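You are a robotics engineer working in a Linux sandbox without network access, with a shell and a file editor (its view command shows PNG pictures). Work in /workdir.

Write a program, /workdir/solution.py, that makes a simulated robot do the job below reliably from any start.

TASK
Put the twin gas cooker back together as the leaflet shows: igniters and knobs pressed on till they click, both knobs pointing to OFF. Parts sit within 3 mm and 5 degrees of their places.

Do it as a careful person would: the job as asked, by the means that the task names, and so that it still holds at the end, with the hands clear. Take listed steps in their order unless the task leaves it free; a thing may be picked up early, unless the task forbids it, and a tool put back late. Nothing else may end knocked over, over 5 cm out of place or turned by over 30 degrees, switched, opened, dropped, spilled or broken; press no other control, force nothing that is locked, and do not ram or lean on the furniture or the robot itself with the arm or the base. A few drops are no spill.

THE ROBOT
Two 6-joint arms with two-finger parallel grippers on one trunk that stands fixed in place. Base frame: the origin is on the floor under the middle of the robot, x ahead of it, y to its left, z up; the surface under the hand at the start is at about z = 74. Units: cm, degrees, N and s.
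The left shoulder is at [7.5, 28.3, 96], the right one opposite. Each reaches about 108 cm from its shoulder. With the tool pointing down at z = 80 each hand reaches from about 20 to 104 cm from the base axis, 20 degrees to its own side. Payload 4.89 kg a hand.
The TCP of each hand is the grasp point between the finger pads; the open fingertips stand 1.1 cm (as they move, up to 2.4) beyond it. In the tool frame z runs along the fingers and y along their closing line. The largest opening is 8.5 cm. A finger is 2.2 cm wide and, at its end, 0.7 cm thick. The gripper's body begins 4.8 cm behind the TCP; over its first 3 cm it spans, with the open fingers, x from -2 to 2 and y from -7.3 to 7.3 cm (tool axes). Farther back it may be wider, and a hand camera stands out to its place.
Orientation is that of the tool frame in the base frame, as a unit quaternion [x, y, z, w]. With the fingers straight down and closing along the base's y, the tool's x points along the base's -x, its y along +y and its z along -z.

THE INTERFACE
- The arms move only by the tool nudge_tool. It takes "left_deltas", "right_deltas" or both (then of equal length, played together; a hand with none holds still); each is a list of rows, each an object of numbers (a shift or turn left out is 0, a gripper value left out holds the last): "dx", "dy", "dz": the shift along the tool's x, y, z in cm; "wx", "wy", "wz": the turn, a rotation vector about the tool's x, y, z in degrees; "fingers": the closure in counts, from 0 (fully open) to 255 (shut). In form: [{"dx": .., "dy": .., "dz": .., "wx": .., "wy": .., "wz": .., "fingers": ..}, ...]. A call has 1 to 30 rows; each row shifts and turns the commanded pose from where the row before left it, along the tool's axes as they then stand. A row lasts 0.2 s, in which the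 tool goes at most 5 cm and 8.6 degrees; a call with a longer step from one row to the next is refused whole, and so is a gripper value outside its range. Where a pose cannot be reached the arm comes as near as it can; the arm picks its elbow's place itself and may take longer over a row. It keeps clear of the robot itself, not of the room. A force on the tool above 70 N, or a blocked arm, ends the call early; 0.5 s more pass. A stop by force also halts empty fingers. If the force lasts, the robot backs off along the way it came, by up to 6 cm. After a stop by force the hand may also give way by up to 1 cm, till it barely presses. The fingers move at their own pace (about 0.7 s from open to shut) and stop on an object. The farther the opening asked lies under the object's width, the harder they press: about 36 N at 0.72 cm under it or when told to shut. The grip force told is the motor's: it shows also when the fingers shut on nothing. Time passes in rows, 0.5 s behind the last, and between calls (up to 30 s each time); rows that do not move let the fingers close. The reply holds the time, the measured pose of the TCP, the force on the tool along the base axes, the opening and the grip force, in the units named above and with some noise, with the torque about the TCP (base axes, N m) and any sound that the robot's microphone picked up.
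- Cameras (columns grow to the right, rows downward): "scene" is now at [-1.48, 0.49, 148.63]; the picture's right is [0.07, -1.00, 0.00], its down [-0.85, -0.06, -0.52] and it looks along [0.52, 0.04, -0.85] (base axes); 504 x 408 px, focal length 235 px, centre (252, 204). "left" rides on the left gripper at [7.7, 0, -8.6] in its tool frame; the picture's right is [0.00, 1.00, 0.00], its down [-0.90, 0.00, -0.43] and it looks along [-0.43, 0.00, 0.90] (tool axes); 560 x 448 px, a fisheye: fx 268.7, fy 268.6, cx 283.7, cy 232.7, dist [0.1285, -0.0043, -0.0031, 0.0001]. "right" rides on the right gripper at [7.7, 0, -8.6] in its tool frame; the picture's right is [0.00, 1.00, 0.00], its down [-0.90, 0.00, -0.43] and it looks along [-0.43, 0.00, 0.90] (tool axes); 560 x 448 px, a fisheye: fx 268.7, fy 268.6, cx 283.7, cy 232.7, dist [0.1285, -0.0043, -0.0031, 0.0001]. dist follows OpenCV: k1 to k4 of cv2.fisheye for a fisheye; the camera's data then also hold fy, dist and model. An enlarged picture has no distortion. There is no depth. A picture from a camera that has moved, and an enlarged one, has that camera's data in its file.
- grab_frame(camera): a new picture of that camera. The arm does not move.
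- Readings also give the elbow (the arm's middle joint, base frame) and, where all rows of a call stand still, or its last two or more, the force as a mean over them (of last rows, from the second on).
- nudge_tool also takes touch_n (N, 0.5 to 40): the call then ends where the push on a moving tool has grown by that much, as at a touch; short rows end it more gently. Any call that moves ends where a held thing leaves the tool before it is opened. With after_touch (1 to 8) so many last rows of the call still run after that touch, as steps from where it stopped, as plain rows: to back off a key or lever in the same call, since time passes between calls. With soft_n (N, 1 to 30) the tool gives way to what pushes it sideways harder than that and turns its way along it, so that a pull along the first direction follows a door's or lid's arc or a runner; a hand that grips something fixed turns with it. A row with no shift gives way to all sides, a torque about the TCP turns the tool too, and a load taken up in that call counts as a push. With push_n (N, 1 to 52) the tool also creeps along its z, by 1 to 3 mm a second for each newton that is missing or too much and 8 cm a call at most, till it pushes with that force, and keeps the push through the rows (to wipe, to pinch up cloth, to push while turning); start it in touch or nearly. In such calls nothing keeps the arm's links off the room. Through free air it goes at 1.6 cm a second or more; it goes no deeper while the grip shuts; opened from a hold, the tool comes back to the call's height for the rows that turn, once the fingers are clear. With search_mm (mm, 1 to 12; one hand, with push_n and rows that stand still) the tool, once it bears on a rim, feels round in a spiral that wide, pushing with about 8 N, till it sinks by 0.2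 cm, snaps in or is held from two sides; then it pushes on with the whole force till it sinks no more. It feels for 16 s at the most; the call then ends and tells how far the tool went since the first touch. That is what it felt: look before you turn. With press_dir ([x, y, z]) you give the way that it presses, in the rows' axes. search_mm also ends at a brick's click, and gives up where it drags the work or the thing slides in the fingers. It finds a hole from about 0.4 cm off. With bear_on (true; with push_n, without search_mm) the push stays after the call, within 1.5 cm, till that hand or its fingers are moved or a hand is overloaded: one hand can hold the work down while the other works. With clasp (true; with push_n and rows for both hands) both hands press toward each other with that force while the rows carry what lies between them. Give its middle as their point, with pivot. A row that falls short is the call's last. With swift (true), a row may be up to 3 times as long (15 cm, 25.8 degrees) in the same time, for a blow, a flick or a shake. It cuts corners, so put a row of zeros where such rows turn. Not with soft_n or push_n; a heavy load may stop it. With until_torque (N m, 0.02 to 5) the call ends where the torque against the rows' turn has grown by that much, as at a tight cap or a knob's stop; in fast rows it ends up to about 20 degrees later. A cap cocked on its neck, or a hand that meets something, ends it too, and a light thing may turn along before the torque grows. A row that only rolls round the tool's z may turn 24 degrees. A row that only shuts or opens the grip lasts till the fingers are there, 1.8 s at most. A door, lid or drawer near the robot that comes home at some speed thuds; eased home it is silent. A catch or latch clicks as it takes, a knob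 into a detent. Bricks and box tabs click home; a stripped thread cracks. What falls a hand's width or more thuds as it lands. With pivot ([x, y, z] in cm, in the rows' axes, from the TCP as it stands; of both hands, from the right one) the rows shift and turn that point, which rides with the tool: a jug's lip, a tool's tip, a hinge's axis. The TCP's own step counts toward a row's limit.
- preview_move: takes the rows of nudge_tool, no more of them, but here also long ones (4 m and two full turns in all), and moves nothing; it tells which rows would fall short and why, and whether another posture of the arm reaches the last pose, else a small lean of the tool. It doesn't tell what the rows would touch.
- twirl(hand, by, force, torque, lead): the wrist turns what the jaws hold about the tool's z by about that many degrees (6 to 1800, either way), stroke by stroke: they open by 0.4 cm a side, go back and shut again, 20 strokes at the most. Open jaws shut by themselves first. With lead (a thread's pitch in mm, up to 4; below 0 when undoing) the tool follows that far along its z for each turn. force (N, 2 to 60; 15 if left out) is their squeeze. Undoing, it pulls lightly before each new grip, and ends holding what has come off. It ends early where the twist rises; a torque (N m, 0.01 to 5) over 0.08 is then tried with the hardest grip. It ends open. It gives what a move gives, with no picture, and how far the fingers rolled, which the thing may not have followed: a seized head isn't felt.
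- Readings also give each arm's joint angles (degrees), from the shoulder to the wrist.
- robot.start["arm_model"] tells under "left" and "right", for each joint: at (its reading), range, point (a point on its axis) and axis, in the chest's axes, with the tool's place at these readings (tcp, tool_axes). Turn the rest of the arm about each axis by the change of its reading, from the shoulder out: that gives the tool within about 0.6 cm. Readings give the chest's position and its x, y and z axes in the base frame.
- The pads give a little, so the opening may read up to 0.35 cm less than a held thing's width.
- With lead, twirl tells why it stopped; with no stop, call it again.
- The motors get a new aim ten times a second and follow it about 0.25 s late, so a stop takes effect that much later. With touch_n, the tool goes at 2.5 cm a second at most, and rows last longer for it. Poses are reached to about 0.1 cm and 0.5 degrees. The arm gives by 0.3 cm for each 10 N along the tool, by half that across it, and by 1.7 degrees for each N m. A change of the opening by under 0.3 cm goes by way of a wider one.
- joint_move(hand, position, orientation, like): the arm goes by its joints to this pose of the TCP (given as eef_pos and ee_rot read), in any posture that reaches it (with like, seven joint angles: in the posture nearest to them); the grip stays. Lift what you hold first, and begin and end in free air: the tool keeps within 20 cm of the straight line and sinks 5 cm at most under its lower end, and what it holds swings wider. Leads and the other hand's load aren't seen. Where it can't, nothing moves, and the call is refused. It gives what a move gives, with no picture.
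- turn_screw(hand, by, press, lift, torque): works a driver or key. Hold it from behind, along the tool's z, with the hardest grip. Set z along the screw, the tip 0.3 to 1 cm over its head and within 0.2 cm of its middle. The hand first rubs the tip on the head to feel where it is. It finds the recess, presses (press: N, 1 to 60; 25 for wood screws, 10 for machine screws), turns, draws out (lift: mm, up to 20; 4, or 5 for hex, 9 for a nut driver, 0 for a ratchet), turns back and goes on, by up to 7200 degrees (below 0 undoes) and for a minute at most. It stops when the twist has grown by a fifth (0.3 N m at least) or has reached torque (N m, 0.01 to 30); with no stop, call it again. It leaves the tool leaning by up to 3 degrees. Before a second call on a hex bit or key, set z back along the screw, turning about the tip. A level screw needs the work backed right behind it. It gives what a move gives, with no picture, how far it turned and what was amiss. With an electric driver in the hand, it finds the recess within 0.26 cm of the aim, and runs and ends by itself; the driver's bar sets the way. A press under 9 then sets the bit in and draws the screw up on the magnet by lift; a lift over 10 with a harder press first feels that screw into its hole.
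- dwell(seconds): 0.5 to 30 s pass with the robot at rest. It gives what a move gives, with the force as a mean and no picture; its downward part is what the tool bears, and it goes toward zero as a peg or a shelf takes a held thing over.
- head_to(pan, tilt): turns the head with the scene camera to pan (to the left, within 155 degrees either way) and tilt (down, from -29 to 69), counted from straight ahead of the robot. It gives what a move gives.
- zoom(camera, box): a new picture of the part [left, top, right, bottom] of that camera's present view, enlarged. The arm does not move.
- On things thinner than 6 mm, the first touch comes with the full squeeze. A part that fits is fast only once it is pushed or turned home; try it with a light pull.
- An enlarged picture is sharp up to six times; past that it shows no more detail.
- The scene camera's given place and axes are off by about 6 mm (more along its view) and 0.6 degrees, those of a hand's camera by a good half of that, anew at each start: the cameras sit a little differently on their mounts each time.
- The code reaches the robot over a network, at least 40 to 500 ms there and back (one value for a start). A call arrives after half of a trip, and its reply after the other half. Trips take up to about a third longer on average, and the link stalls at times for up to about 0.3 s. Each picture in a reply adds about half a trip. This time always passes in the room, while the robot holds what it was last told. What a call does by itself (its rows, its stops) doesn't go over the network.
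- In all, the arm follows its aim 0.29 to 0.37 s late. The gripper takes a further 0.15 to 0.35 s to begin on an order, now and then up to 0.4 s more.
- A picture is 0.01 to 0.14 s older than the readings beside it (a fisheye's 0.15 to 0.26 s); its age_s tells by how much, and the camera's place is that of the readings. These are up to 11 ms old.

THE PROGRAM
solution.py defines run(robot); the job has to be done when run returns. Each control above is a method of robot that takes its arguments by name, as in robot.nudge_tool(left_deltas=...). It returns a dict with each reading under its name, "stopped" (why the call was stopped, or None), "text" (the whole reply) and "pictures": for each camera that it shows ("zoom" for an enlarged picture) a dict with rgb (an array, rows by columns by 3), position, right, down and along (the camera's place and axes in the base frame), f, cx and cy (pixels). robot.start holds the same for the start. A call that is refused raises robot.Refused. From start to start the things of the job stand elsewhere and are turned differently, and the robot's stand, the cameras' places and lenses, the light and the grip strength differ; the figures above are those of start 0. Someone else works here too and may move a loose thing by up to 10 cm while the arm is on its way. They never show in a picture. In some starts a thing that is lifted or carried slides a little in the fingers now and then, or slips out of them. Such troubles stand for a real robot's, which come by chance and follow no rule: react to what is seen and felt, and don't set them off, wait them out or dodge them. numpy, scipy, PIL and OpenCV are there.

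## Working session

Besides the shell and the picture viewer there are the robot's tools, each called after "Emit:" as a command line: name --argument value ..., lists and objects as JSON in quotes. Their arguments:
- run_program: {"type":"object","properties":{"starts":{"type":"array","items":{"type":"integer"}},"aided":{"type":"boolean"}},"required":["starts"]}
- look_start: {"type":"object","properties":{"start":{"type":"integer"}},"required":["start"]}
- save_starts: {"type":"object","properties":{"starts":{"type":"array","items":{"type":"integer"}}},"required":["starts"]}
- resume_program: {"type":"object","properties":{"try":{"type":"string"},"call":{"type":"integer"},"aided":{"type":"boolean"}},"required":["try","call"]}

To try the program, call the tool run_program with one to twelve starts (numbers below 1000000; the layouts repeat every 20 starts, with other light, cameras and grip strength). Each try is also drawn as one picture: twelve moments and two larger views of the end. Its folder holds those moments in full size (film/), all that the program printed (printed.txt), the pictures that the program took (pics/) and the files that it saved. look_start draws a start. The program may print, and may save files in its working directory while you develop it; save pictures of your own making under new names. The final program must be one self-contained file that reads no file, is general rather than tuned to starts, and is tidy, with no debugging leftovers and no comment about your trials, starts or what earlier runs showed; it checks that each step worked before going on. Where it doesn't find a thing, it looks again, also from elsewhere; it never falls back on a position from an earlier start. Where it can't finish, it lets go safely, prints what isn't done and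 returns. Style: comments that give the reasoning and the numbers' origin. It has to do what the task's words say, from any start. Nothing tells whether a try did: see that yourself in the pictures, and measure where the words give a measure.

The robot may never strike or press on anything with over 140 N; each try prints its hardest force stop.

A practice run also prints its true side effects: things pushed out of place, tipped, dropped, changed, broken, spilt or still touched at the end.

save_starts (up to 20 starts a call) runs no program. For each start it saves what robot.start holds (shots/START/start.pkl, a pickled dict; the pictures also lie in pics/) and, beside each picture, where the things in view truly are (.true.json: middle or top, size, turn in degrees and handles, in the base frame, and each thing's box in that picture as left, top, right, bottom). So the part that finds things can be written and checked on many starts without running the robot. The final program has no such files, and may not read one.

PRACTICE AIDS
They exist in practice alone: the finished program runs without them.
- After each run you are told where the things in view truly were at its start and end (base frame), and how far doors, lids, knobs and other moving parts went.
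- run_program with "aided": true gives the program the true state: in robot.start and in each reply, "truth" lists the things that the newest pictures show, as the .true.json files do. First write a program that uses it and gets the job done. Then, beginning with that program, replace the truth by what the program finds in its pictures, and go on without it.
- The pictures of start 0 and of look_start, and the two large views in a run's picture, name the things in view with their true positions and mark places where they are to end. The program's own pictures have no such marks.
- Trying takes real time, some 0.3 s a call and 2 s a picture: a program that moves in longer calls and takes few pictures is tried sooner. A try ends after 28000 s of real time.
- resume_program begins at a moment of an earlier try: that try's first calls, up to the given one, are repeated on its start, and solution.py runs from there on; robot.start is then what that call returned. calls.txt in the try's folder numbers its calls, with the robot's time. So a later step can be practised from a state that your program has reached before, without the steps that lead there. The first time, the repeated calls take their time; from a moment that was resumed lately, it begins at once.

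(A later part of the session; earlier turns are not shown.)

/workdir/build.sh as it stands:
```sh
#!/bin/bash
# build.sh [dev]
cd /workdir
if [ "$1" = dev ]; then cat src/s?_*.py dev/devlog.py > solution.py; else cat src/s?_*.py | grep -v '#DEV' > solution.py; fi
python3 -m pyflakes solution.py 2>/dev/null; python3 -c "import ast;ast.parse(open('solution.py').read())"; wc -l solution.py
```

```bash
cd /workdir; sed -n 301,600p src/s6_job*
```

```text
            if (slope < 62 and points[:, 2].min() > self.world.table - 0.1
                    and all(map(arm.reaches, tools))):
                room = self.world.clearance(points, part)
                strain = max(abs(arm.roll(tool)) / 300 + abs(arm.stretch(tool) - 55) / 100
                             for tool in tools)
                if room > 0.02:
                    found.append((min(room, 1.5) - strain - slope / 60, frame))
        return best(found)[:4]

    def handy_spots(self, part, sliding=False):
        """Free places on the table where one of the arms has an easy reach."""
        world, body = self.world, part.kind.shape.points(3) + 0.3 * UP

        def handy(spot):
            way = [blend(part.pose, spot, t)(body) for t in np.linspace(0.1, 1, 12) if sliding]
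            return (36 < min(np.linalg.norm(spot.p[:2] - arm.base) for arm in self.arms) < 72
                    and all(world.clearance(points, part) > 0.5 for points in way))

        return list(islice(filter(handy, world.free_spots(part)), 10))

    # ---- handling

    def approach(self, part, plan):
        """Looks at the part from just above; tells whether it is where the plan has it."""
        arm, kind, world = plan.arm, part.kind, self.world
        self.travel(arm, plan.tool(plan.source).back(hover(kind)), opening=plan.width + 1.6)
        score, pose = world.locate(kind, plan.source, [arm.look_at(kind, plan.source)], 1.2,
                                   world.things(but=part))
        dev(f'close {kind.name} {score:.2f} moved {apart(pose, plan.source):.2f} {dev_part(arm, kind, pose)}')  #DEV
        if score < SURE:
            raise Setback(f'the {kind.name} is not where it was seen', part)
        part.pose = pose
        if plan.width != KNOB.grip:  # the yaw of a round grip is the plan's to choose
            pose = pose.turned(z=heading(pose.R.T @ plan.source.R))
        near = apart(pose, plan.source) < 1 and np.linalg.norm(rotvec(pose.R.T @ plan.source.R)) < 12
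        plan.source = pose
        return near

    def grip(self, part, plan):
        arm, kind, world = plan.arm, part.kind, self.world
        tool = plan.tool(plan.source)
        arm.move(tool.back(hover(kind) - 3))
        if arm.move(tool, pace=0.5, touch_n=5) and np.linalg.norm(arm.tool.p - tool.p) > 0.2:
            arm.move(tool, pace=0.5, touch_n=5)  # near the robot's body it lands less well
        if np.linalg.norm(arm.tool.p - tool.p) > 0.6:
            raise Setback(f'the fingers could not get down to the {kind.name}', part)
        arm.set_fingers(0)
        if not max(plan.width - 0.4, 0.1) < arm.width < plan.width + 0.4:  # the pads give 0.35 cm
            raise Setback(f'the fingers missed the {kind.name}', part)
        if kind.wall:  # any piece of a wall feels the same, and pinching it swings the part round
            score, plan.source = world.locate(kind, plan.source, [arm.look()], 1.2,
                                              world.things(but=part))
            dev(f'gripped {score:.2f} {dev_part(arm, kind, plan.source)}')  #DEV
            if score < SURE:
                raise Setback(f'the {kind.name} is not in the fingers as it should be', part)
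        arm.held, arm.grasp, arm.clicked = kind, arm.tool.inv() @ plan.source, False
        world.loose.remove(part)
        if plan.lean:  # as the pads take the pan's weight, it will sag by 5.5 degrees
            pinch = arm.grasp.inv()([0, 0, tip_depth(plan.width) - 0.6])
            arm.grasp = arm.grasp.turned(x=5.5 * np.sign(pinch[1]), about=pinch)

    def lift(self, plan, start):
        """Takes the load off what it rests on, leaning it first if it is to be leaned."""
        arm = plan.arm
        more = max(plan.lean - leaning(start, arm.grasp), 0) if plan.lean else 0
        arc = [leaned(start, arm.grasp, angle, on_table=True)
               for angle in np.linspace(0, more, 1 + int(np.ceil(more / 6)))]
        if not arm.move(*arc, arc[-1].raised(2), pace=1.5):
            raise Setback(f'the {arm.held.name} could not be lifted')
        if plan.lean:
            self.study_grasp(arm)

    def lower(self, plan, target, on_table):
        """Brings the load down till it touches, levelling it on the way if it leans; tells whether
        it got level. A gap under the leaning pan is worth less the steeper it stands."""
        arm = plan.arm
        if not plan.lean:
            arm.move(target.raised(arm.held.lead + 0.4))
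        else:
            for gap in (0.3, 0.7, 1.2):
                angles = np.arange(np.clip(leaning(arm.load, arm.grasp), 1, plan.lean), 0, -6)
                arc = [leaned(target, arm.grasp, angle, on_table)
                       .raised(gap / np.cos(np.radians(angle))) for angle in angles]
                if arm.move(*arc, pace=1.0, touch_n=10):
                    break
                dev(f'ARC TOUCH gap {gap} at {leaning(arm.load, arm.grasp):.0f}', True)  #DEV
            else:
                return False
        arm.move(target.raised(-0.4), pace=0.3, touch_n=3)
        return True

    def push_home(self, arm, seat):
        """Presses the load into its seat; tells whether it went in, and clicked if it has to."""
        def gap():
            return arm.load.p[2] - seat.p[2]

        dev(f'touch gap {gap():.2f}')  #DEV
        for _ in range(4):  # giving way sideways lets a chamfer lead it in
            before = gap()
            arm.press(12 if arm.held.clicks else 5 if arm.held.wall else 8, rows=5, soft_n=1.5)
            if gap() < 0.15 or gap() > before - 0.1:
                break
        if gap() > 0.25 and not arm.clicked and not arm.held.wall:  # it stands on a rim
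            dev(f'SEARCH {arm.held.name} gap {gap():.2f}', True)  #DEV
            arm.press(10, search_mm=4)
        dev(f'pressed gap {gap():.2f} clicked {arm.clicked}')  #DEV
        if not arm.held.clicks:
            return gap() < 0.25
        for force in (20, 28):  # the catch holds it off by a millimetre till it is pushed enough
            if not arm.clicked and gap() < 0.4:
                arm.press(force, rows=8, soft_n=2)
                dev(f'harder {arm.held.name} {force} gap {gap():.2f} clicked {arm.clicked}', True)  #DEV
        return arm.clicked

    def release(self, plan, target):
        """Opens just enough to clear the neighbours, draws back, and sees where the part stands."""
        arm, kind = plan.arm, plan.arm.held
        arm.send([{'dz': 0.0}] * 3, soft_n=1)  # a strained hand would flick the part as it opens
        arm.let_go(plan.width + 0.9)
        part = Part(kind, target, arm.clicked)
        arm.move(arm.tool.back(hover(kind)))
        if tilt(target.R) > 5:
            raise Setback(f'the {kind.name} has been tipped toward its foot', part)
        score, pose = self.world.locate(kind, target, [arm.look_at(kind, target)], 0.8,
                                        self.world.things())
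        dev(f'released {kind.name} {score:.2f} {dev_part(arm, kind, pose)}')  #DEV
        if score < SURE:
            raise Setback(f'the {kind.name} is not where it was let go', part)
        return replace(part, pose=pose)

    def set_down(self, plan, target):
        """Carries the load to a place on the table and leaves it there."""
        arm = plan.arm
        self.travel(arm, leaned(target, arm.grasp, plan.lean, True).raised(arm.held.lead + 2))
        self.lower(plan, target, on_table=True)
        self.world.enter(self.release(plan, target))

    def restand(self, part):
        """Stands a part that can't go to its seat as it is on a handy place of the table, or at
        least turns it toward upright. A pan that stands on the table is slid. If no hand can get
        at the part, a neighbour is moved out of the way instead."""
        world, stuck = self.world, part
        near = [p for p in world.loose if p is not stuck
                and apart(p.pose, stuck.pose) < p.kind.radius + stuck.kind.radius + 3]
        for part in [stuck] + near:
            kind, sliding = part.kind, part.kind is PAN and world.stands(part)
            plan = self.plan(part, self.handy_spots(part, sliding), SLANTS, carry=not sliding)
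            if plan:
                break
        else:
            raise Setback(f'no hand can take the {stuck.kind.name}', stuck)
        dev(f'RESTAND {kind.name} {plan.arm.name} tilt {tilt(plan.source.R):.0f}->{tilt(plan.target.R):.0f} tool {180 - tilt(plan.tool(plan.source).R):.0f}->{180 - tilt(plan.tool(plan.target).R):.0f} to {plan.target.p.round(0)}', True)  #DEV
        if not self.approach(part, plan):
            return
        self.grip(part, plan)
        if sliding:
            plan.arm.move(plan.source.raised(0.4), plan.target.raised(0.4), pace=1.5)
            self.lower(plan, plan.target, on_table=True)
            world.enter(self.release(plan, plan.target))
        else:
            self.lift(plan, plan.source)
            self.set_down(plan, plan.target)

    def insert(self, plan, kind, side):
        """Takes the load to its seat and pushes it home; returns the seat's pose if it went in."""
        world, arm = self.world, plan.arm
        spin = world.seat(kind, side).inv() @ plan.target
        for _ in range(3):
            over = leaned(world.seat(kind, side) @ spin, arm.grasp, plan.lean).raised(kind.lead + 3)
            self.travel(arm, over)
            self.study_grasp(arm)
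            world.follow_cooker([arm.look()], [(kind.shape, arm.load)])
            seat = world.seat(kind, side) @ spin
            if apart(leaned(seat, arm.grasp, plan.lean), over) < 1:
                if self.lower(plan, seat, on_table=False) and self.push_home(arm, seat):
                    return seat
                dev(f'RETRY {kind.name} {dev_part(arm, kind, arm.load)}', True)  #DEV
                self.lift(plan, arm.load)
        raise Setback(f'the {kind.name} would not go in')

    def install(self, kind, side, slack):
        """One attempt at filling a seat. What has fallen is cleared away first, from the top."""
        world = self.world
        fallen = [part for part in world.loose if not world.stands(part)]
        parts = [part for part in world.loose if part.kind is kind]
        if fallen:
            part = max(fallen, key=lambda part: part.pose(part.kind.shape.points(3))[:, 2].max())
        elif parts:
            part = max(parts, key=lambda part: side * part.pose.p[1])
        else:
            raise Setback(f'no {kind.name} is to be seen')
        plan = part.kind is kind and self.plan(part, [world.seat(kind, side)])
        if not plan:
            return self.restand(part)
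        dev(f'== {kind.name} {side} {plan.arm.name} yaws {heading(plan.source.R):.0f} {heading(plan.target.R):.0f} lean {plan.lean:.0f}')  #DEV
        if not self.approach(part, plan):
            return
        self.grip(part, plan)
        try:
            self.lift(plan, plan.source)
            seat = self.insert(plan, kind, side)
        except Setback:
            if plan.arm.held:
                for _, spot in self.stances(part, plan, spun(self.handy_spots(part)), 0.9)[:1]:
                    self.set_down(plan, spot)
            raise
        part = self.release(plan, seat)
        world.enter(part, slack)
        dev(f"{'end' if (kind, side) in world.seated else 'NOT SEATED'} {kind.name} {(world.seat(kind, side).inv() @ part.pose).p.round(2)} {tilt(part.pose.R):.1f} {heading(world.cooker.R.T @ part.pose.R):.1f} clicked {part.clicked}", (kind, side) not in world.seated)  #DEV

    def back_off(self):
        """Leaves whatever is held on what lies under it, and lifts both hands out of the work."""
        for arm in self.arms:
            if arm.held:
                self.world.lose(Part(arm.held, arm.load))
                with suppress(Setback):
                    arm.move(arm.load.raised(self.world.table - arm.load.p[2]), pace=0.5, touch_n=3)
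            if arm.held or arm.reading('gripper_force') > 5:
                arm.let_go(arm.width + 1)
            rise = self.world.table + 20 - arm.tool.p[2]
            if rise > 0:
                drawn = arm.tool.back(min(rise, 3))
                arm.move(drawn, drawn.raised(rise), pace=2.5)

    def prepare(self):
        for arm in self.arms:
            arm.set_fingers(0)
            arm.strength = arm.reading('gripper_force')
        dev(f'grip {[arm.strength for arm in self.arms]}', True)  #DEV
        for last in (False, False, True):
            try:
                self.find_cooker()
                self.calibrate()
                return self.survey()
            except Setback as setback:
                if last:
                    raise
                print(f'Looking again: {setback}.')

    def assemble(self):
        world, attempts = self.world, Counter()
        doubtful = bool(world.lost)
        while attempts[None] < 3 * ATTEMPTS:
            try:
                if doubtful or not world.empty_seats():  # the finished cooker is looked over too
                    self.review()
                    doubtful = False
                if not world.empty_seats():
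                    return
                seat = world.empty_seats()[0]
                attempts[seat] += 1
                if attempts[seat] > ATTEMPTS:
                    return
                # A part that looks a little off is set anew; if it stays so, the measure is off.
                self.install(*seat, slack=0.24 if attempts[seat] < 3 else 0.3)
            except Setback as setback:
                print(f'Looking again: {setback}.')
                dev(f'SETBACK {setback}')  #DEV
                if setback.lost:
                    world.lose(setback.lost)
                attempts[None] += 1
                self.back_off()
                doubtful = True


def run(robot):
    job = Job(robot)
    try:
        job.prepare()
        job.assemble()
    except (Setback, robot.Refused) as reason:
        print(f'Stopping: {reason}.')
    if job.world is None:
        print('Not done: nothing has been put on the cooker.')
        return
    with suppress(Setback, robot.Refused):
        job.back_off()
        for arm in job.arms:
            job.park(arm)
    left = [f"the {'left' if side > 0 else 'right'} {kind.name}"
            for kind, side in job.world.empty_seats()]
    print(f"Not done: {', '.join(left)}." if left else 'The cooker is together.')
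```

```bash
cd /workdir; ./build.sh dev; grep -n "^DROPS" solution.py
```

```text
1642 solution.py
1611:DROPS = 4
```

Emit:
run_program --starts '[500,501,502,503]' --aided true

```text
start 500: the program ran to its end; ended at 1581 s after 631 calls; force stops 0; side effects: none; picture: runs/020_start500/film.png
truly, at the start (base frame, cm): cooker body middle [52.4, 5.9, 77.2], turned -90.0 degrees; burner base middle [34.0, 34.0, 75.2], turned 103.0 degrees; flame ring middle [53.2, 32.3, 74.8], turned 103.0 degrees; burner cap middle [66.2, 31.9, 74.6], turned -9.0 degrees; wind guard middle [35.4, 50.5, 76.6], turned -36.0 degrees; crepe pan middle [57.0, 52.4, 75.2], turned 66.0 degrees; burner base middle [56.2, -25.1, 75.2], turned 50.0 degrees; flame ring middle [45.3, -24.6, 74.8], turned -98.0 degrees; burner cap middle [32.1, -18.7, 74.6], turned 158.0 degrees; wind guard middle [60.1, -40.3, 76.6], turned 100.0 degrees; crepe pan middle [34.5, -40.4, 75.2], turned 26.0 degrees; spark igniter middle [32.2, 23.8, 75.5], turned 89.0 degrees; gas knob middle [41.1, 29.4, 75.3], turned 97.0 degrees; spark igniter middle [45.3, -14.4, 75.5], turned -93.0 degrees; gas knob middle [31.3, -4.4, 75.3], turned -77.0 degrees; leaflet middle [77.8, 5.6, 87.3], turned -90.0 degrees
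truly, at the end (base frame, cm): cooker body middle [52.4, 5.9, 77.2], turned -90.0 degrees; burner base middle [54.4, 14.9, 80.2], turned 43.0 degrees; flame ring middle [54.4, 14.9, 81.6], turned 15.0 degrees; burner cap middle [66.2, 31.9, 74.6], turned -9.0 degrees; wind guard middle [35.4, 50.5, 76.6], turned -36.0 degrees; crepe pan middle [57.0, 52.4, 75.2], turned 66.0 degrees; burner base middle [54.4, -3.1, 80.2], turned 94.0 degrees; flame ring middle [54.5, -3.0, 81.6], turned -68.0 degrees; burner cap middle [58.1, -21.2, 74.6], turned 51.0 degrees; wind guard middle [60.1, -40.3, 76.6], turned 100.0 degrees; crepe pan middle [34.5, -40.4, 75.2], turned 26.0 degrees; spark igniter middle [54.4, 10.6, 80.6], turned 106.0 degrees; gas knob middle [41.1, 29.4, 75.3], turned 97.0 degrees; spark igniter middle [54.4, 1.2, 80.6], turned 33.0 degrees; gas knob middle [31.3, -4.4, 75.3], turned -77.0 degrees
.4/0 z [79.1, 82.2]
inspected spark igniter 0.64 n=3 [54.4  1.3 80.5] err [ 0.02  0.07 -0.16] tilt 0.0/0 z [79.1, 82.2]
harder spark igniter 20 gap -0.05 clicked True
Looking again: the fingers missed the flame ring.
sighted flame ring 0.94 [56.6 39.9 75. ] err [-0.06 -0.07  0.21] tilt 4.5/0 z [74.0, 75.7]
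inspected flame ring 0.97 n=3 [56.7 40.  74.8] err [ 0.01 -0.04  0.04] tilt 0.0/0 z [74.0, 75.7]
DROP burner cap row 11
Looking again: the burner cap slipped out of the fingers.
sighted burner cap 0.58 [51.9 -4.8 81.3] err [ 0.09  0.05 -0.05] tilt 126.1/49 z [78.2, 84.6]
inspected burner cap 0.59 n=3 [52.  -4.8 81.2] err [ 0.16  0.07 -0.16] tilt 129.9/49 z [78.2, 84.6]
RESTAND burner cap right tilt 130->72 tool 11->48 to [ 64. -21.  77.]
Looking again: the burner cap has been tipped toward its foot.
sighted burner cap 0.97 [ 62.  -21.3  74.7] err [0.07 0.02 0.06] tilt 0.3/180 z [74.0, 75.2]
inspected burner cap 0.98 n=3 [ 62.  -21.3  74.6] err [ 0.1   0.05 -0.03] tilt 0.0/180 z [74.0, 75.2]
SEARCH burner cap gap 0.73
RETRY burner cap err [0.06 0.05 0.04] tilt 0.1/180 z [82.5, 83.7]
SEARCH burner cap gap 0.73
RETRY burner cap err [0.02 0.05 0.08] tilt 0.2/180 z [82.5, 83.7]
SEARCH burner cap gap 0.71
RETRY burner cap err [0.02 0.01 0.09] tilt 0.2/180 z [82.5, 83.7]
Looking again: the burner cap would not go in.
SEARCH burner cap gap 0.70
RETRY burner cap err [0.05 0.05 0.02] tilt 0.1/180 z [82.5, 83.7]
SEARCH burner cap gap 0.70
RETRY burner cap err [-0.    0.04  0.07] tilt 0.1/180 z [82.5, 83.7]
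SEARCH burner cap gap 0.74
RETRY burner cap err [-0.01  0.    0.08] tilt 0.3/180 z [82.5, 83.7]
Looking again: the burner cap would not go in.
SEARCH burner cap gap 0.67
RETRY burner cap err [0.02 0.08 0.05] tilt 0.1/180 z [82.5, 83.7]
SEARCH burner cap gap 0.73
RETRY burner cap err [0.04 0.09 0.07] tilt 0.1/180 z [82.5, 83.7]
SEARCH burner cap gap 0.73
RETRY burner cap err [0.05 0.03 0.07] tilt 0.1/180 z [82.5, 83.7]
Looking again: the burner cap would not go in.
SEARCH burner cap gap 0.72
RETRY burner cap err [0.05 0.03 0.03] tilt 0.2/180 z [82.5, 83.7]
SEARCH burner cap gap 0.74
RETRY burner cap err [-0.    0.09  0.08] tilt 0.1/180 z [82.5, 83.7]
SEARCH burner cap gap 0.73
RETRY burner cap err [-0.03  0.    0.09] tilt 0.1/180 z [82.5, 83.7]
Looking again: the burner cap would not go in.
Not done: the right burner cap, the left burner cap, the right wind guard, the left wind guard, the right crepe pan, the left crepe pan, the right gas knob, the left gas knob.

start 501: the program ran to its end; ended at 1067 s after 422 calls; force stops 2, the hardest at 99 N; side effects: none; picture: runs/020_start501/film.png
truly, at the start (base frame, cm): cooker body middle [50.7, 11.4, 77.2], turned -93.0 degrees; burner base middle [36.2, 37.2, 75.2], turned 73.0 degrees; flame ring middle [48.6, 38.3, 74.8], turned -153.0 degrees; burner cap middle [63.2, 38.8, 74.6], turned 123.0 degrees; wind guard middle [38.4, 56.4, 76.6], turned -47.0 degrees; crepe pan middle [58.4, 52.9, 75.2], turned -84.0 degrees; burner base middle [63.9, -17.7, 75.2], turned -116.0 degrees; flame ring middle [54.6, -18.3, 74.8], turned 100.0 degrees; burner cap middle [45.4, -12.8, 74.6], turned 43.0 degrees; wind guard middle [66.0, -31.4, 76.6], turned -8.0 degrees; crepe pan middle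 [38.7, -36.8, 75.2], turned 5.0 degrees; spark igniter middle [38.3, -19.2, 75.5], turned 58.0 degrees; gas knob middle [31.8, -6.0, 75.3], turned -1.0 degrees; spark igniter middle [30.9, 23.4, 75.5], turned 27.0 degrees; gas knob middle [32.6, 3.8, 75.3], turned 10.0 degrees; leaflet middle [77.9, 10.0, 87.3], turned -90.0 degrees
truly, at the end (base frame, cm): cooker body middle [50.7, 11.4, 77.2], turned -93.0 degrees; burner base middle [36.2, 37.2, 75.2], turned 73.0 degrees; flame ring middle [48.6, 38.3, 74.8], turned -153.0 degrees; burner cap middle [63.2, 38.8, 74.6], turned 123.0 degrees; wind guard middle [38.4, 56.4, 76.6], turned -47.0 degrees; crepe pan middle [58.4, 52.9, 75.2], turned -84.0 degrees; burner base middle [63.9, -17.7, 75.2], turned -116.0 degrees; flame ring middle [54.6, -18.3, 74.8], turned 100.0 degrees; burner cap middle [45.4, -12.8, 74.6], turned 43.0 degrees; wind guard middle [66.0, -31.4, 76.6], turned -8.0 degrees; crepe pan middle [38.7, -36.8, 75.2], turned 5.0 degrees; spark igniter middle [50.7, 1.1, 79.7], turned -100.0 degrees; gas knob middle [31.8, -6.0, 75.3], turned -1.0 degrees; spark igniter middle [30.9, 23.4, 75.5], turned 27.0 degrees; gas knob middle [32.6, 3.8, 75.3], turned 10.0 degrees; bottle plate middle [42.5, -84.0, 75.7], turned -94.0 degrees
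 err [-0.1   0.13  0.04] tilt 97.1/96 z [78.6, 80.7]
sighted spark igniter 0.34 [59.4 -0.1 79.9] err [ 8.73 -1.18  0.16] tilt 113.9/96 z [78.6, 80.7]
inspected spark igniter 0.21 n=3 [59.9  0.8 79.8] err [ 9.23 -0.29  0.1 ] tilt 102.9/96 z [78.6, 80.7]
sighted spark igniter 0.34 [50.5 14.6 79.9] err [-0.19 13.55  0.16] tilt 90.2/96 z [78.6, 80.7]
inspected spark igniter 0.25 n=3 [52.3 16.1 80.7] err [ 1.6  15.05  1.04] tilt 136.5/96 z [78.6, 80.7]
sighted spark igniter 0.83 [90.  72.4 75.2] err [59.14 48.96 -0.35] tilt 91.7/0 z [74.0, 77.1]
inspected spark igniter 0.03 n=0 [87.5 69.9 75.5] err [56.64 46.46  0.02] tilt 0.0/0 z [74.0, 77.1]
sighted spark igniter 0.76 [73.4 -0.  91.5] err [22.68 -1.12 11.83] tilt 62.3/96 z [78.6, 80.7]
inspected spark igniter 0.59 n=2 [75.4  0.8 91.8] err [24.74 -0.26 12.11] tilt 155.9/96 z [78.6, 80.7]
Looking again: no hand can take the spark igniter.
sighted spark igniter 0.59 [74.7  0.9 91.8] err [24.05 -0.21 12.11] tilt 39.2/96 z [78.6, 80.7]
inspected spark igniter 0.03 n=0 [72.2 -1.6 88.7] err [21.55 -2.71  9.02] tilt 0.0/96 z [78.6, 80.7]
sighted spark igniter 0.53 [74.6  7.9 91.3] err [23.92  6.77 11.6 ] tilt 135.7/96 z [78.6, 80.7]
inspected spark igniter 0.03 n=0 [72.1  5.4 88.7] err [21.42  4.27  9.02] tilt 0.0/96 z [78.6, 80.7]
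sighted spark igniter 0.46 [74.6 11.  90.6] err [23.88  9.93 10.88] tilt 120.0/96 z [78.6, 80.7]
inspected spark igniter 0.03 n=0 [72.1  8.5 88.7] err [21.38  7.43  9.02] tilt 0.0/96 z [78.6, 80.7]
sighted spark igniter 0.88 [89.9 72.3 74.9] err [58.96 48.88 -0.64] tilt 90.0/0 z [74.0, 77.1]
inspected spark igniter 0.03 n=0 [87.4 69.8 75.5] err [56.46 46.38  0.02] tilt 0.0/0 z [74.0, 77.1]
sighted spark igniter 0.63 [20.4 14.3 75.8] err [-10.53  -9.09   0.32] tilt 173.1/0 z [74.0, 77.1]
inspected spark igniter 0.23 n=3 [21.5 14.2 75.8] err [-9.44 -9.19  0.33] tilt 172.3/0 z [74.0, 77.1]
sighted spark igniter 0.49 [17.4  8.5 74.3] err [-13.52 -14.94  -1.24] tilt 94.9/0 z [74.0, 77.1]
inspected spark igniter 0.23 n=3 [16.2  7.8 74.7] err [-14.71 -15.64  -0.83] tilt 85.1/0 z [74.0, 77.1]
STILL LOST [('spark igniter', {(30.9, 23.4, 75.5, 0), (50.7, 1.1, 79.7, 96)})]
Stopping: dev stop.
Not done: the right spark igniter, the left spark igniter, the right burner base, the left burner base, the right flame ring, the left flame ring, the right burner cap, the left burner cap, the right wind guard, the left wind guard, the right crepe pan, the left crepe pan, the right gas knob, the left gas knob.

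start 502: the program ran to its end; ended at 1650 s after 589 calls; force stops 0; side effects: none; picture: runs/020_start502/film.png
truly, at the start (base frame, cm): cooker body middle [53.1, 9.5, 77.2], turned -91.0 degrees; burner base middle [46.6, 39.6, 75.2], turned -95.0 degrees; flame ring middle [54.6, 35.9, 74.8], turned -84.0 degrees; burner cap middle [66.5, 41.2, 74.6], turned 84.0 degrees; wind guard middle [34.9, 53.3, 76.6], turned 20.0 degrees; crepe pan middle [57.4, 59.4, 75.2], turned -92.0 degrees; burner base middle [37.5, -24.7, 75.2], turned 140.0 degrees; flame ring middle [58.6, -14.4, 74.8], turned -163.0 degrees; burner cap middle [33.3, -8.7, 74.6], turned -113.0 degrees; wind guard middle [62.7, -29.3, 76.6], turned -122.0 degrees; crepe pan middle [39.2, -38.3, 75.2], turned 93.0 degrees; spark igniter middle [29.7, 31.8, 75.5], turned -17.0 degrees; gas knob middle [40.6, 33.2, 75.3], turned -102.0 degrees; spark igniter middle [35.9, 32.7, 75.5], turned -86.0 degrees; gas knob middle [31.3, 14.1, 75.3], turned -35.0 degrees; leaflet middle [77.9, 10.0, 87.3], turned -90.0 degrees
truly, at the end (base frame, cm): cooker body middle [53.1, 9.5, 77.2], turned -91.0 degrees; burner base middle [55.3, 18.4, 80.2], turned -155.0 degrees; flame ring middle [55.3, 18.4, 81.6], turned -130.0 degrees; burner cap middle [66.5, 41.2, 74.6], turned 84.0 degrees; wind guard middle [34.9, 53.3, 76.6], turned 20.0 degrees; crepe pan middle [57.4, 59.4, 75.2], turned -92.0 degrees; burner base middle [55.0, 0.5, 80.2], turned 135.0 degrees; flame ring middle [55.0, 0.5, 81.6], turned -164.0 degrees; burner cap middle [51.9, -0.9, 81.4], turned -100.0 degrees; wind guard middle [62.7, -29.3, 76.6], turned -122.0 degrees; crepe pan middle [39.2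, -38.3, 75.2], turned 93.0 degrees; spark igniter middle [55.1, 4.7, 80.6], turned -76.0 degrees; gas knob middle [40.6, 33.2, 75.3], turned -102.0 degrees; spark igniter middle [55.2, 14.1, 80.6], turned -166.0 degrees; gas knob middle [31.3, 14.1, 75.3], turned -35.0 degrees; bottle plate middle [42.5, -84.0, 75.7], turned -94.0 degrees
.91 n=3 [ 62.6 -29.3  76.6] err [-0.07 -0.02 -0.02] tilt 0.0/0 z [74.0, 79.2]
sighted flame ring 0.62 [55.  -7.3 80.4] err [-0.12  0.04  0.31] tilt 15.0/12 z [78.7, 81.6]
inspected flame ring 0.70 n=3 [55.1 -7.3 80.1] err [-0.03 -0.02 -0.05] tilt 12.5/12 z [78.7, 81.6]
DROP flame ring row 7
Looking again: the flame ring slipped out of the fingers.
sighted flame ring 0.87 [55.   0.3 81.5] err [-0.04 -0.19 -0.12] tilt 6.5/0 z [80.8, 82.5]
inspected flame ring 0.91 n=3 [55.   0.5 81.6] err [-0.02 -0.01  0.03] tilt 0.0/0 z [80.8, 82.5]
DROP burner cap row 9
Looking again: the burner cap slipped out of the fingers.
sighted burner cap 0.66 [70.2 -2.4 80. ] err [18.33 -1.51 -1.4 ] tilt 93.7/49 z [78.1, 84.6]
inspected burner cap 0.59 n=2 [71.8 -3.2 86.6] err [19.89 -2.32  5.22] tilt 131.0/49 z [78.1, 84.6]
RESTAND burner cap right tilt 131->47 tool 48->48 to [ 48. -19.  76.]
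Looking again: the burner cap is not where it was seen.
sighted burner cap 0.69 [64.6  3.8 76.5] err [12.73  4.66 -4.9 ] tilt 84.5/49 z [78.1, 84.6]
inspected burner cap 0.51 n=3 [67.   4.6 77.1] err [15.14  5.47 -4.34] tilt 60.2/49 z [78.1, 84.6]
RESTAND burner cap left tilt 60->22 tool 14->48 to [ 51. -23.  75.]
RESTAND burner cap left tilt 50->22 tool 22->48 to [ 47. -22.  75.]
Looking again: the burner cap is not where it was seen.
sighted burner cap 0.54 [68.  15.1 79.8] err [16.13 16.04 -1.61] tilt 82.2/49 z [78.1, 84.6]
inspected burner cap 0.65 n=2 [67.5 16.1 79.4] err [15.6  17.   -1.96] tilt 67.5/49 z [78.1, 84.6]
RESTAND burner cap left tilt 68->22 tool 4->48 to [55. 44. 75.]
Looking again: the fingers missed the burner cap.
sighted burner cap 0.56 [68.3 19.1 80.4] err [  1.77 -22.13   5.81] tilt 79.2/0 z [74.0, 75.1]
inspected burner cap 0.71 n=2 [67.3 20.9 80.3] err [  0.75 -20.31   5.73] tilt 69.1/0 z [74.0, 75.1]
RESTAND burner cap left tilt 69->22 tool 3->48 to [75. 49. 75.]
Looking again: the fingers missed the burner cap.
sighted burner cap 0.63 [74.9 35.2 91.3] err [ 8.38 -6.02 16.69] tilt 49.5/0 z [74.0, 75.1]
inspected burner cap 0.15 n=3 [73.8 34.8 91.8] err [ 7.31 -6.44 17.18] tilt 111.3/0 z [74.0, 75.1]
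sighted burner cap 0.52 [68.3 20.6 79.8] err [  1.8  -20.56   5.23] tilt 77.8/0 z [74.0, 75.1]
inspected burner cap 0.71 n=2 [67.2 21.1 79.7] err [  0.74 -20.1    5.15] tilt 69.0/0 z [74.0, 75.1]
Not done: the right burner cap, the left burner cap, the right wind guard, the left wind guard, the right crepe pan, the left crepe pan, the right gas knob, the left gas knob.

start 503: the program ran to its end; ended at 912 s after 436 calls; force stops 0; side effects: none; picture: runs/020_start503/film.png
truly, at the start (base frame, cm): cooker body middle [60.0, 7.6, 77.2], turned -89.0 degrees; burner base middle [41.6, 18.2, 75.2], turned -22.0 degrees; flame ring middle [40.5, 29.1, 74.8], turned 173.0 degrees; burner cap middle [64.8, 32.8, 74.6], turned -43.0 degrees; wind guard middle [48.0, 43.0, 76.6], turned -89.0 degrees; crepe pan middle [69.1, 49.2, 75.2], turned -157.0 degrees; burner base middle [39.9, -4.0, 75.2], turned 91.0 degrees; flame ring middle [61.7, -22.5, 74.8], turned -135.0 degrees; burner cap middle [52.2, -19.4, 74.6], turned -161.0 degrees; wind guard middle [77.7, -38.4, 76.6], turned -27.0 degrees; crepe pan middle [50.2, -40.3, 75.2], turned 93.0 degrees; spark igniter middle [50.3, 31.2, 75.5], turned -141.0 degrees; gas knob middle [41.9, 10.8, 75.3], turned -52.0 degrees; spark igniter middle [45.8, 32.5, 75.5], turned 89.0 degrees; gas knob middle [43.1, -21.0, 75.3], turned -168.0 degrees; leaflet middle [87.1, 4.0, 87.3], turned -87.0 degrees
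truly, at the end (base frame, cm): cooker body middle [60.0, 7.6, 77.2], turned -89.0 degrees; wind guard middle [61.8, 16.6, 81.6], turned -120.0 degrees; crepe pan middle [61.8, 16.5, 84.7], turned -175.0 degrees; wind guard middle [62.2, -1.3, 81.6], turned 5.0 degrees; crepe pan middle [62.0, -1.2, 84.7], turned 139.0 degrees; gas knob middle [50.5, 16.5, 80.5], turned -89.0 degrees; gas knob middle [50.9, -1.5, 80.5], turned -89.0 degrees
grip [14.0, 19.9]
DROP burner base row 7
Looking again: the burner base slipped out of the fingers.
sighted burner base 0.72 [54.  -2.4 80.3] err [ 0.11 -0.05 -0.17] tilt 12.6/8 z [79.0, 82.1]
inspected burner base 0.76 n=3 [53.9 -2.3 80.5] err [ 0.04  0.   -0.01] tilt 9.9/8 z [79.0, 82.1]
DROP burner cap row 10
Looking again: the burner cap slipped out of the fingers.
sighted burner cap 0.79 [62.1 25.5 79.4] err [ 0.06 -0.1  -0.21] tilt 0.0/9 z [78.5, 80.7]
inspected burner cap 0.83 n=3 [62.1 25.6 79.4] err [ 0.06 -0.   -0.21] tilt 0.0/9 z [78.5, 80.7]
RETRY crepe pan err [0.05 0.14 0.35] tilt 0.8/0 z [83.5, 86.0]
The cooker is together.
```

```bash
cd /workdir; for s in 500 501 502; do echo == $s; head -30 runs/020_start$s/printed.txt | cut -c1-170; done; grep -l -i "slipped" runs/*/printed.txt; cat dev/u2.py dev/u3.py
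```

```text
== 500
grip [33.0, 32.5]
DROP spark igniter row 12
Looking again: the spark igniter slipped out of the fingers.
sighted spark igniter 0.54 [52.5 -2.  80.3] err [ 0.02 -0.13 -0.16] tilt 0.0/0 z [79.0, 82.1]
inspected spark igniter 0.62 n=3 [52.6 -1.9 80.3] err [ 0.09  0.04 -0.16] tilt 0.0/0 z [79.0, 82.1]
NOT SEATED spark igniter [-0.03 -0.03  0.  ] 0.0 0.0 clicked False
DROP spark igniter row 6
Looking again: the spark igniter slipped out of the fingers.
sighted spark igniter 0.48 [68.2 -2.6 77.7] err [13.82 -3.84 -3.02] tilt 54.8/0 z [79.1, 82.2]
inspected spark igniter 0.03 n=0 [65.7 -5.1 75.5] err [11.32 -6.34 -5.16] tilt 0.0/0 z [79.1, 82.2]
sighted spark igniter 0.47 [54.4  1.2 80.7] err [ 0.02  0.02 -0.02] tilt 2.4/0 z [79.1, 82.2]
inspected spark igniter 0.64 n=3 [54.4  1.3 80.5] err [ 0.02  0.07 -0.16] tilt 0.0/0 z [79.1, 82.2]
harder spark igniter 20 gap -0.05 clicked True
Looking again: the fingers missed the flame ring.
sighted flame ring 0.94 [56.6 39.9 75. ] err [-0.06 -0.07  0.21] tilt 4.5/0 z [74.0, 75.7]
inspected flame ring 0.97 n=3 [56.7 40.  74.8] err [ 0.01 -0.04  0.04] tilt 0.0/0 z [74.0, 75.7]
DROP burner cap row 11
Looking again: the burner cap slipped out of the fingers.
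sighted burner cap 0.58 [51.9 -4.8 81.3] err [ 0.09  0.05 -0.05] tilt 126.1/49 z [78.2, 84.6]
inspected burner cap 0.59 n=3 [52.  -4.8 81.2] err [ 0.16  0.07 -0.16] tilt 129.9/49 z [78.2, 84.6]
RESTAND burner cap right tilt 130->72 tool 11->48 to [ 64. -21.  77.]
Looking again: the burner cap has been tipped toward its foot.
sighted burner cap 0.97 [ 62.  -21.3  74.7] err [0.07 0.02 0.06] tilt 0.3/180 z [74.0, 75.2]
inspected burner cap 0.98 n=3 [ 62.  -21.3  74.6] err [ 0.1   0.05 -0.03] tilt 0.0/180 z [74.0, 75.2]
SEARCH burner cap gap 0.73
RETRY burner cap err [0.06 0.05 0.04] tilt 0.1/180 z [82.5, 83.7]
SEARCH burner cap gap 0.73
RETRY burner cap err [0.02 0.05 0.08] tilt 0.2/180 z [82.5, 83.7]
SEARCH burner cap gap 0.71
RETRY burner cap err [0.02 0.01 0.09] tilt 0.2/180 z [82.5, 83.7]
== 501
grip [27.2, 28.9]
DROP spark igniter row 9
Looking again: the spark igniter slipped out of the fingers.
sighted spark igniter 0.41 [52.7 16.2 80.6] err [ 2.03 15.06  0.93] tilt 9.7/96 z [78.6, 80.7]
inspected spark igniter 0.28 n=3 [52.6 16.6 80.9] err [ 1.9  15.48  1.21] tilt 142.7/96 z [78.6, 80.7]
sighted spark igniter 0.36 [50.3 14.8 79.7] err [-0.4  13.68  0.01] tilt 89.9/96 z [78.6, 80.7]
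inspected spark igniter 0.30 n=3 [52.1 16.1 80.6] err [ 1.4  14.98  0.85] tilt 140.5/96 z [78.6, 80.7]
sighted spark igniter 0.30 [47.5 -1.8 79.7] err [-3.19 -2.94  0.01] tilt 79.2/96 z [78.6, 80.7]
inspected spark igniter 0.26 n=3 [48.2 -2.7 80.4] err [-2.53 -3.8   0.67] tilt 164.8/96 z [78.6, 80.7]
sighted spark igniter 0.90 [89.6 72.1 75. ] err [58.68 48.68 -0.49] tilt 85.8/0 z [74.0, 77.1]
stop ['move', 'travel'] stopped in row 24 (left hand): the force on the tool passed its limit at 99 N (the reading
Looking again: the left arm was held up on its way.
sighted spark igniter 0.44 [52.8 16.1 80.6] err [ 2.08 15.    0.92] tilt 9.6/96 z [78.6, 80.7]
inspected spark igniter 0.27 n=3 [53.1 17.8 80.8] err [ 2.42 16.7   1.1 ] tilt 173.5/96 z [78.6, 80.7]
sighted spark igniter 0.36 [51.  14.5 80.5] err [ 0.29 13.39  0.78] tilt 92.9/96 z [78.6, 80.7]
inspected spark igniter 0.25 n=3 [52.4 16.3 80.9] err [ 1.72 15.17  1.23] tilt 139.0/96 z [78.6, 80.7]
sighted spark igniter 0.34 [47.6 -1.9 79.7] err [-3.05 -3.03  0.02] tilt 76.3/96 z [78.6, 80.7]
inspected spark igniter 0.24 n=3 [48.2 -2.8 80.6] err [-2.46 -3.86  0.87] tilt 164.1/96 z [78.6, 80.7]
sighted spark igniter 0.73 [89.8 72.3 75. ] err [58.92 48.91 -0.49] tilt 87.5/0 z [74.0, 77.1]
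inspected spark igniter 0.03 n=0 [87.3 69.8 75.5] err [56.42 46.41  0.02] tilt 0.0/0 z [74.0, 77.1]
sighted spark igniter 0.44 [52.8 16.1 80.6] err [ 2.08 15.    0.92] tilt 9.6/96 z [78.6, 80.7]
inspected spark igniter 0.31 n=3 [53.4 16.7 81. ] err [ 2.66 15.6   1.32] tilt 143.5/96 z [78.6, 80.7]
sighted spark igniter 0.34 [86.  72.7 75.2] err [55.11 49.27 -0.34] tilt 90.0/0 z [74.0, 77.1]
stop ['move', 'travel'] stopped in row 6 (left hand): the force on the tool passed its limit at 70 N (the readings
Looking again: the left arm was held up on its way.
sighted spark igniter 0.38 [49.7  0.9 80.2] err [-1.05 -0.18  0.5 ] tilt 174.4/96 z [78.6, 80.7]
inspected spark igniter 0.43 n=3 [50.6  1.2 79.7] err [-0.1   0.13  0.04] tilt 97.1/96 z [78.6, 80.7]
sighted spark igniter 0.34 [59.4 -0.1 79.9] err [ 8.73 -1.18  0.16] tilt 113.9/96 z [78.6, 80.7]
inspected spark igniter 0.21 n=3 [59.9  0.8 79.8] err [ 9.23 -0.29  0.1 ] tilt 102.9/96 z [78.6, 80.7]
sighted spark igniter 0.34 [50.5 14.6 79.9] err [-0.19 13.55  0.16] tilt 90.2/96 z [78.6, 80.7]
== 502
grip [14.5, 18.5]
harder spark igniter 20 gap 0.07 clicked False
harder spark igniter 28 gap -0.32 clicked True
NOT SEATED spark igniter [-0.02  0.05  0.  ] 0.0 -0.0 clicked False
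RESTAND spark igniter left tilt 0->0 tool 25->25 to [31.  6. 74.]
NOT SEATED spark igniter [-0.01  0.04  0.  ] 0.0 -0.0 clicked False
DROP burner base row 12
Looking again: the burner base slipped out of the fingers.
sighted burner base 0.72 [53.5 -2.  80.7] err [ 0.   -0.03 -0.16] tilt 17.3/19 z [79.0, 82.9]
inspected burner base 0.72 n=3 [53.5 -2.  80.8] err [-0.01 -0.04 -0.08] tilt 18.8/19 z [79.0, 82.9]
DROP flame ring row 7
Looking again: the flame ring slipped out of the fingers.
LEFT wind guard
sighted wind guard 0.89 [ 62.6 -29.3  76.6] err [-0.13 -0.01 -0.02] tilt 0.0/0 z [74.0, 79.2]
inspected wind guard 0.91 n=3 [ 62.6 -29.3  76.6] err [-0.07 -0.02 -0.02] tilt 0.0/0 z [74.0, 79.2]
sighted flame ring 0.62 [55.  -7.3 80.4] err [-0.12  0.04  0.31] tilt 15.0/12 z [78.7, 81.6]
inspected flame ring 0.70 n=3 [55.1 -7.3 80.1] err [-0.03 -0.02 -0.05] tilt 12.5/12 z [78.7, 81.6]
DROP flame ring row 7
Looking again: the flame ring slipped out of the fingers.
sighted flame ring 0.87 [55.   0.3 81.5] err [-0.04 -0.19 -0.12] tilt 6.5/0 z [80.8, 82.5]
inspected flame ring 0.91 n=3 [55.   0.5 81.6] err [-0.02 -0.01  0.03] tilt 0.0/0 z [80.8, 82.5]
DROP burner cap row 9
Looking again: the burner cap slipped out of the fingers.
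sighted burner cap 0.66 [70.2 -2.4 80. ] err [18.33 -1.51 -1.4 ] tilt 93.7/49 z [78.1, 84.6]
inspected burner cap 0.59 n=2 [71.8 -3.2 86.6] err [19.89 -2.32  5.22] tilt 131.0/49 z [78.1, 84.6]
RESTAND burner cap right tilt 131->47 tool 48->48 to [ 48. -19.  76.]
Looking again: the burner cap is not where it was seen.
sighted burner cap 0.69 [64.6  3.8 76.5] err [12.73  4.66 -4.9 ] tilt 84.5/49 z [78.1, 84.6]
inspected burner cap 0.51 n=3 [67.   4.6 77.1] err [15.14  5.47 -4.34] tilt 60.2/49 z [78.1, 84.6]
RESTAND burner cap left tilt 60->22 tool 14->48 to [ 51. -23.  75.]
runs/015_start306/printed.txt
runs/016_start323/printed.txt
runs/016_start324/printed.txt
runs/016_start325/printed.txt
runs/016_start329/printed.txt
runs/016_start331/printed.txt
runs/016_start332/printed.txt
runs/020_start500/printed.txt
runs/020_start501/printed.txt
runs/020_start502/printed.txt
runs/020_start503/printed.txt
import json,glob,os,sys,time,pickle
from PIL import Image
for _f in ('s1_geo','s2_things','s3_see'): exec(compile(open('/workdir/src/'+_f+'.py').read(),_f,'exec'))
cal=pickle.load(open('/workdir/dev/cal3.pkl','rb'))
def load(name,hand=None,mounts=None,width=8.5):
    name=name[:-4] if name.endswith('.png') else name
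    p=json.load(open(name+'.json')); p['rgb']=np.array(Image.open(name+'.png').convert('RGB'))
    hand=p.get('hand',hand)
    if hand=='scene':
        v=View(p,Pose(p['position'],np.array([p['right'],p['down'],p['along']]).T))
    else:
        tool=Pose(p[hand+'_pos'],Rotation.from_quat(p[hand+'_rot']).as_matrix())
        v=View(p,(tool@LENS).changed(np.array(p['mount']) if 'mount' in p else np.array(mounts[hand]) if mounts else np.zeros(6)),tool,p.get('width',width))
    v.truth=p.get('truth'); v.raw=p; v.hand=hand; v.name=name
    return v
def true_cooker(T):
    b=[t for t in T if t['name']=='cooker body'][0]; R=turn(z=b['yaw']+90)
    return Pose(np.array([*b['centre'][:2],79])+R@(2,0,0),R)
def true_parts(T):
    return [(k,Pose([*t['centre'][:2],t['centre'][2]-k.height/2 if t['tilt']>1 else t['foot_top_z'][0]],turn(z=t['yaw']+90)),t) for t in T for k in ORDER if k.name==t['name']]
def draw(v,items,up=1,others=()):
    im=cv2.resize((255*(v.rgb/255)**.7).astype(np.uint8),None,fx=up,fy=up,interpolation=cv2.INTER_CUBIC)
    for shape,pose in items:
        P,T,_=v.outline(shape,pose,others)
        for q in v.project(pose(P)): cv2.circle(im,tuple(int(round(c*16)) for c in (q+0.5)*up-0.5),14,(255,0,255),-1,shift=4)
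    return im
def crop(im,c,h):
    im=cv2.copyMakeBorder(im,h,h,h,h,cv2.BORDER_CONSTANT); x,y=np.clip(np.round(c).astype(int),0,np.array(im.shape[1::-1])-2*h); return im[y:y+2*h,x:x+2*h]
def sheet(ims,cols,out='/workdir/pics/m1.png',size=None):
    if size: ims=[cv2.resize(i,(size,int(size*i.shape[0]/i.shape[1])),interpolation=cv2.INTER_AREA) for i in ims]
    h=max(i.shape[0] for i in ims); w=max(i.shape[1] for i in ims); rows=-(-len(ims)//cols)
    W=np.zeros((rows*h,cols*w,3),np.uint8)
    for k,i in enumerate(ims): W[k//cols*h:k//cols*h+i.shape[0],k%cols*w:k%cols*w+i.shape[1]]=i
    Image.fromarray(W).save(out)
np.set_printoptions(precision=2,suppress=True,linewidth=200)
from u2 import *
def dev(*a): pass
exec(compile(open('/workdir/src/s5_world.py').read(),'s5','exec'))
def world_of(views,skip):
    T={(t['name'],*t['centre']):t for v in views for t in v.truth or []}.values()
    ck=true_cooker(T); w=World(ck,ck@Pose((20,0,-5))); w.views=views; lost=[]
    for k,p,t in true_parts(T):
        if skip(k,p,t): lost.append((k,p,t))
        else: w.loose.append(Part(k,p))
    return w,lost
```

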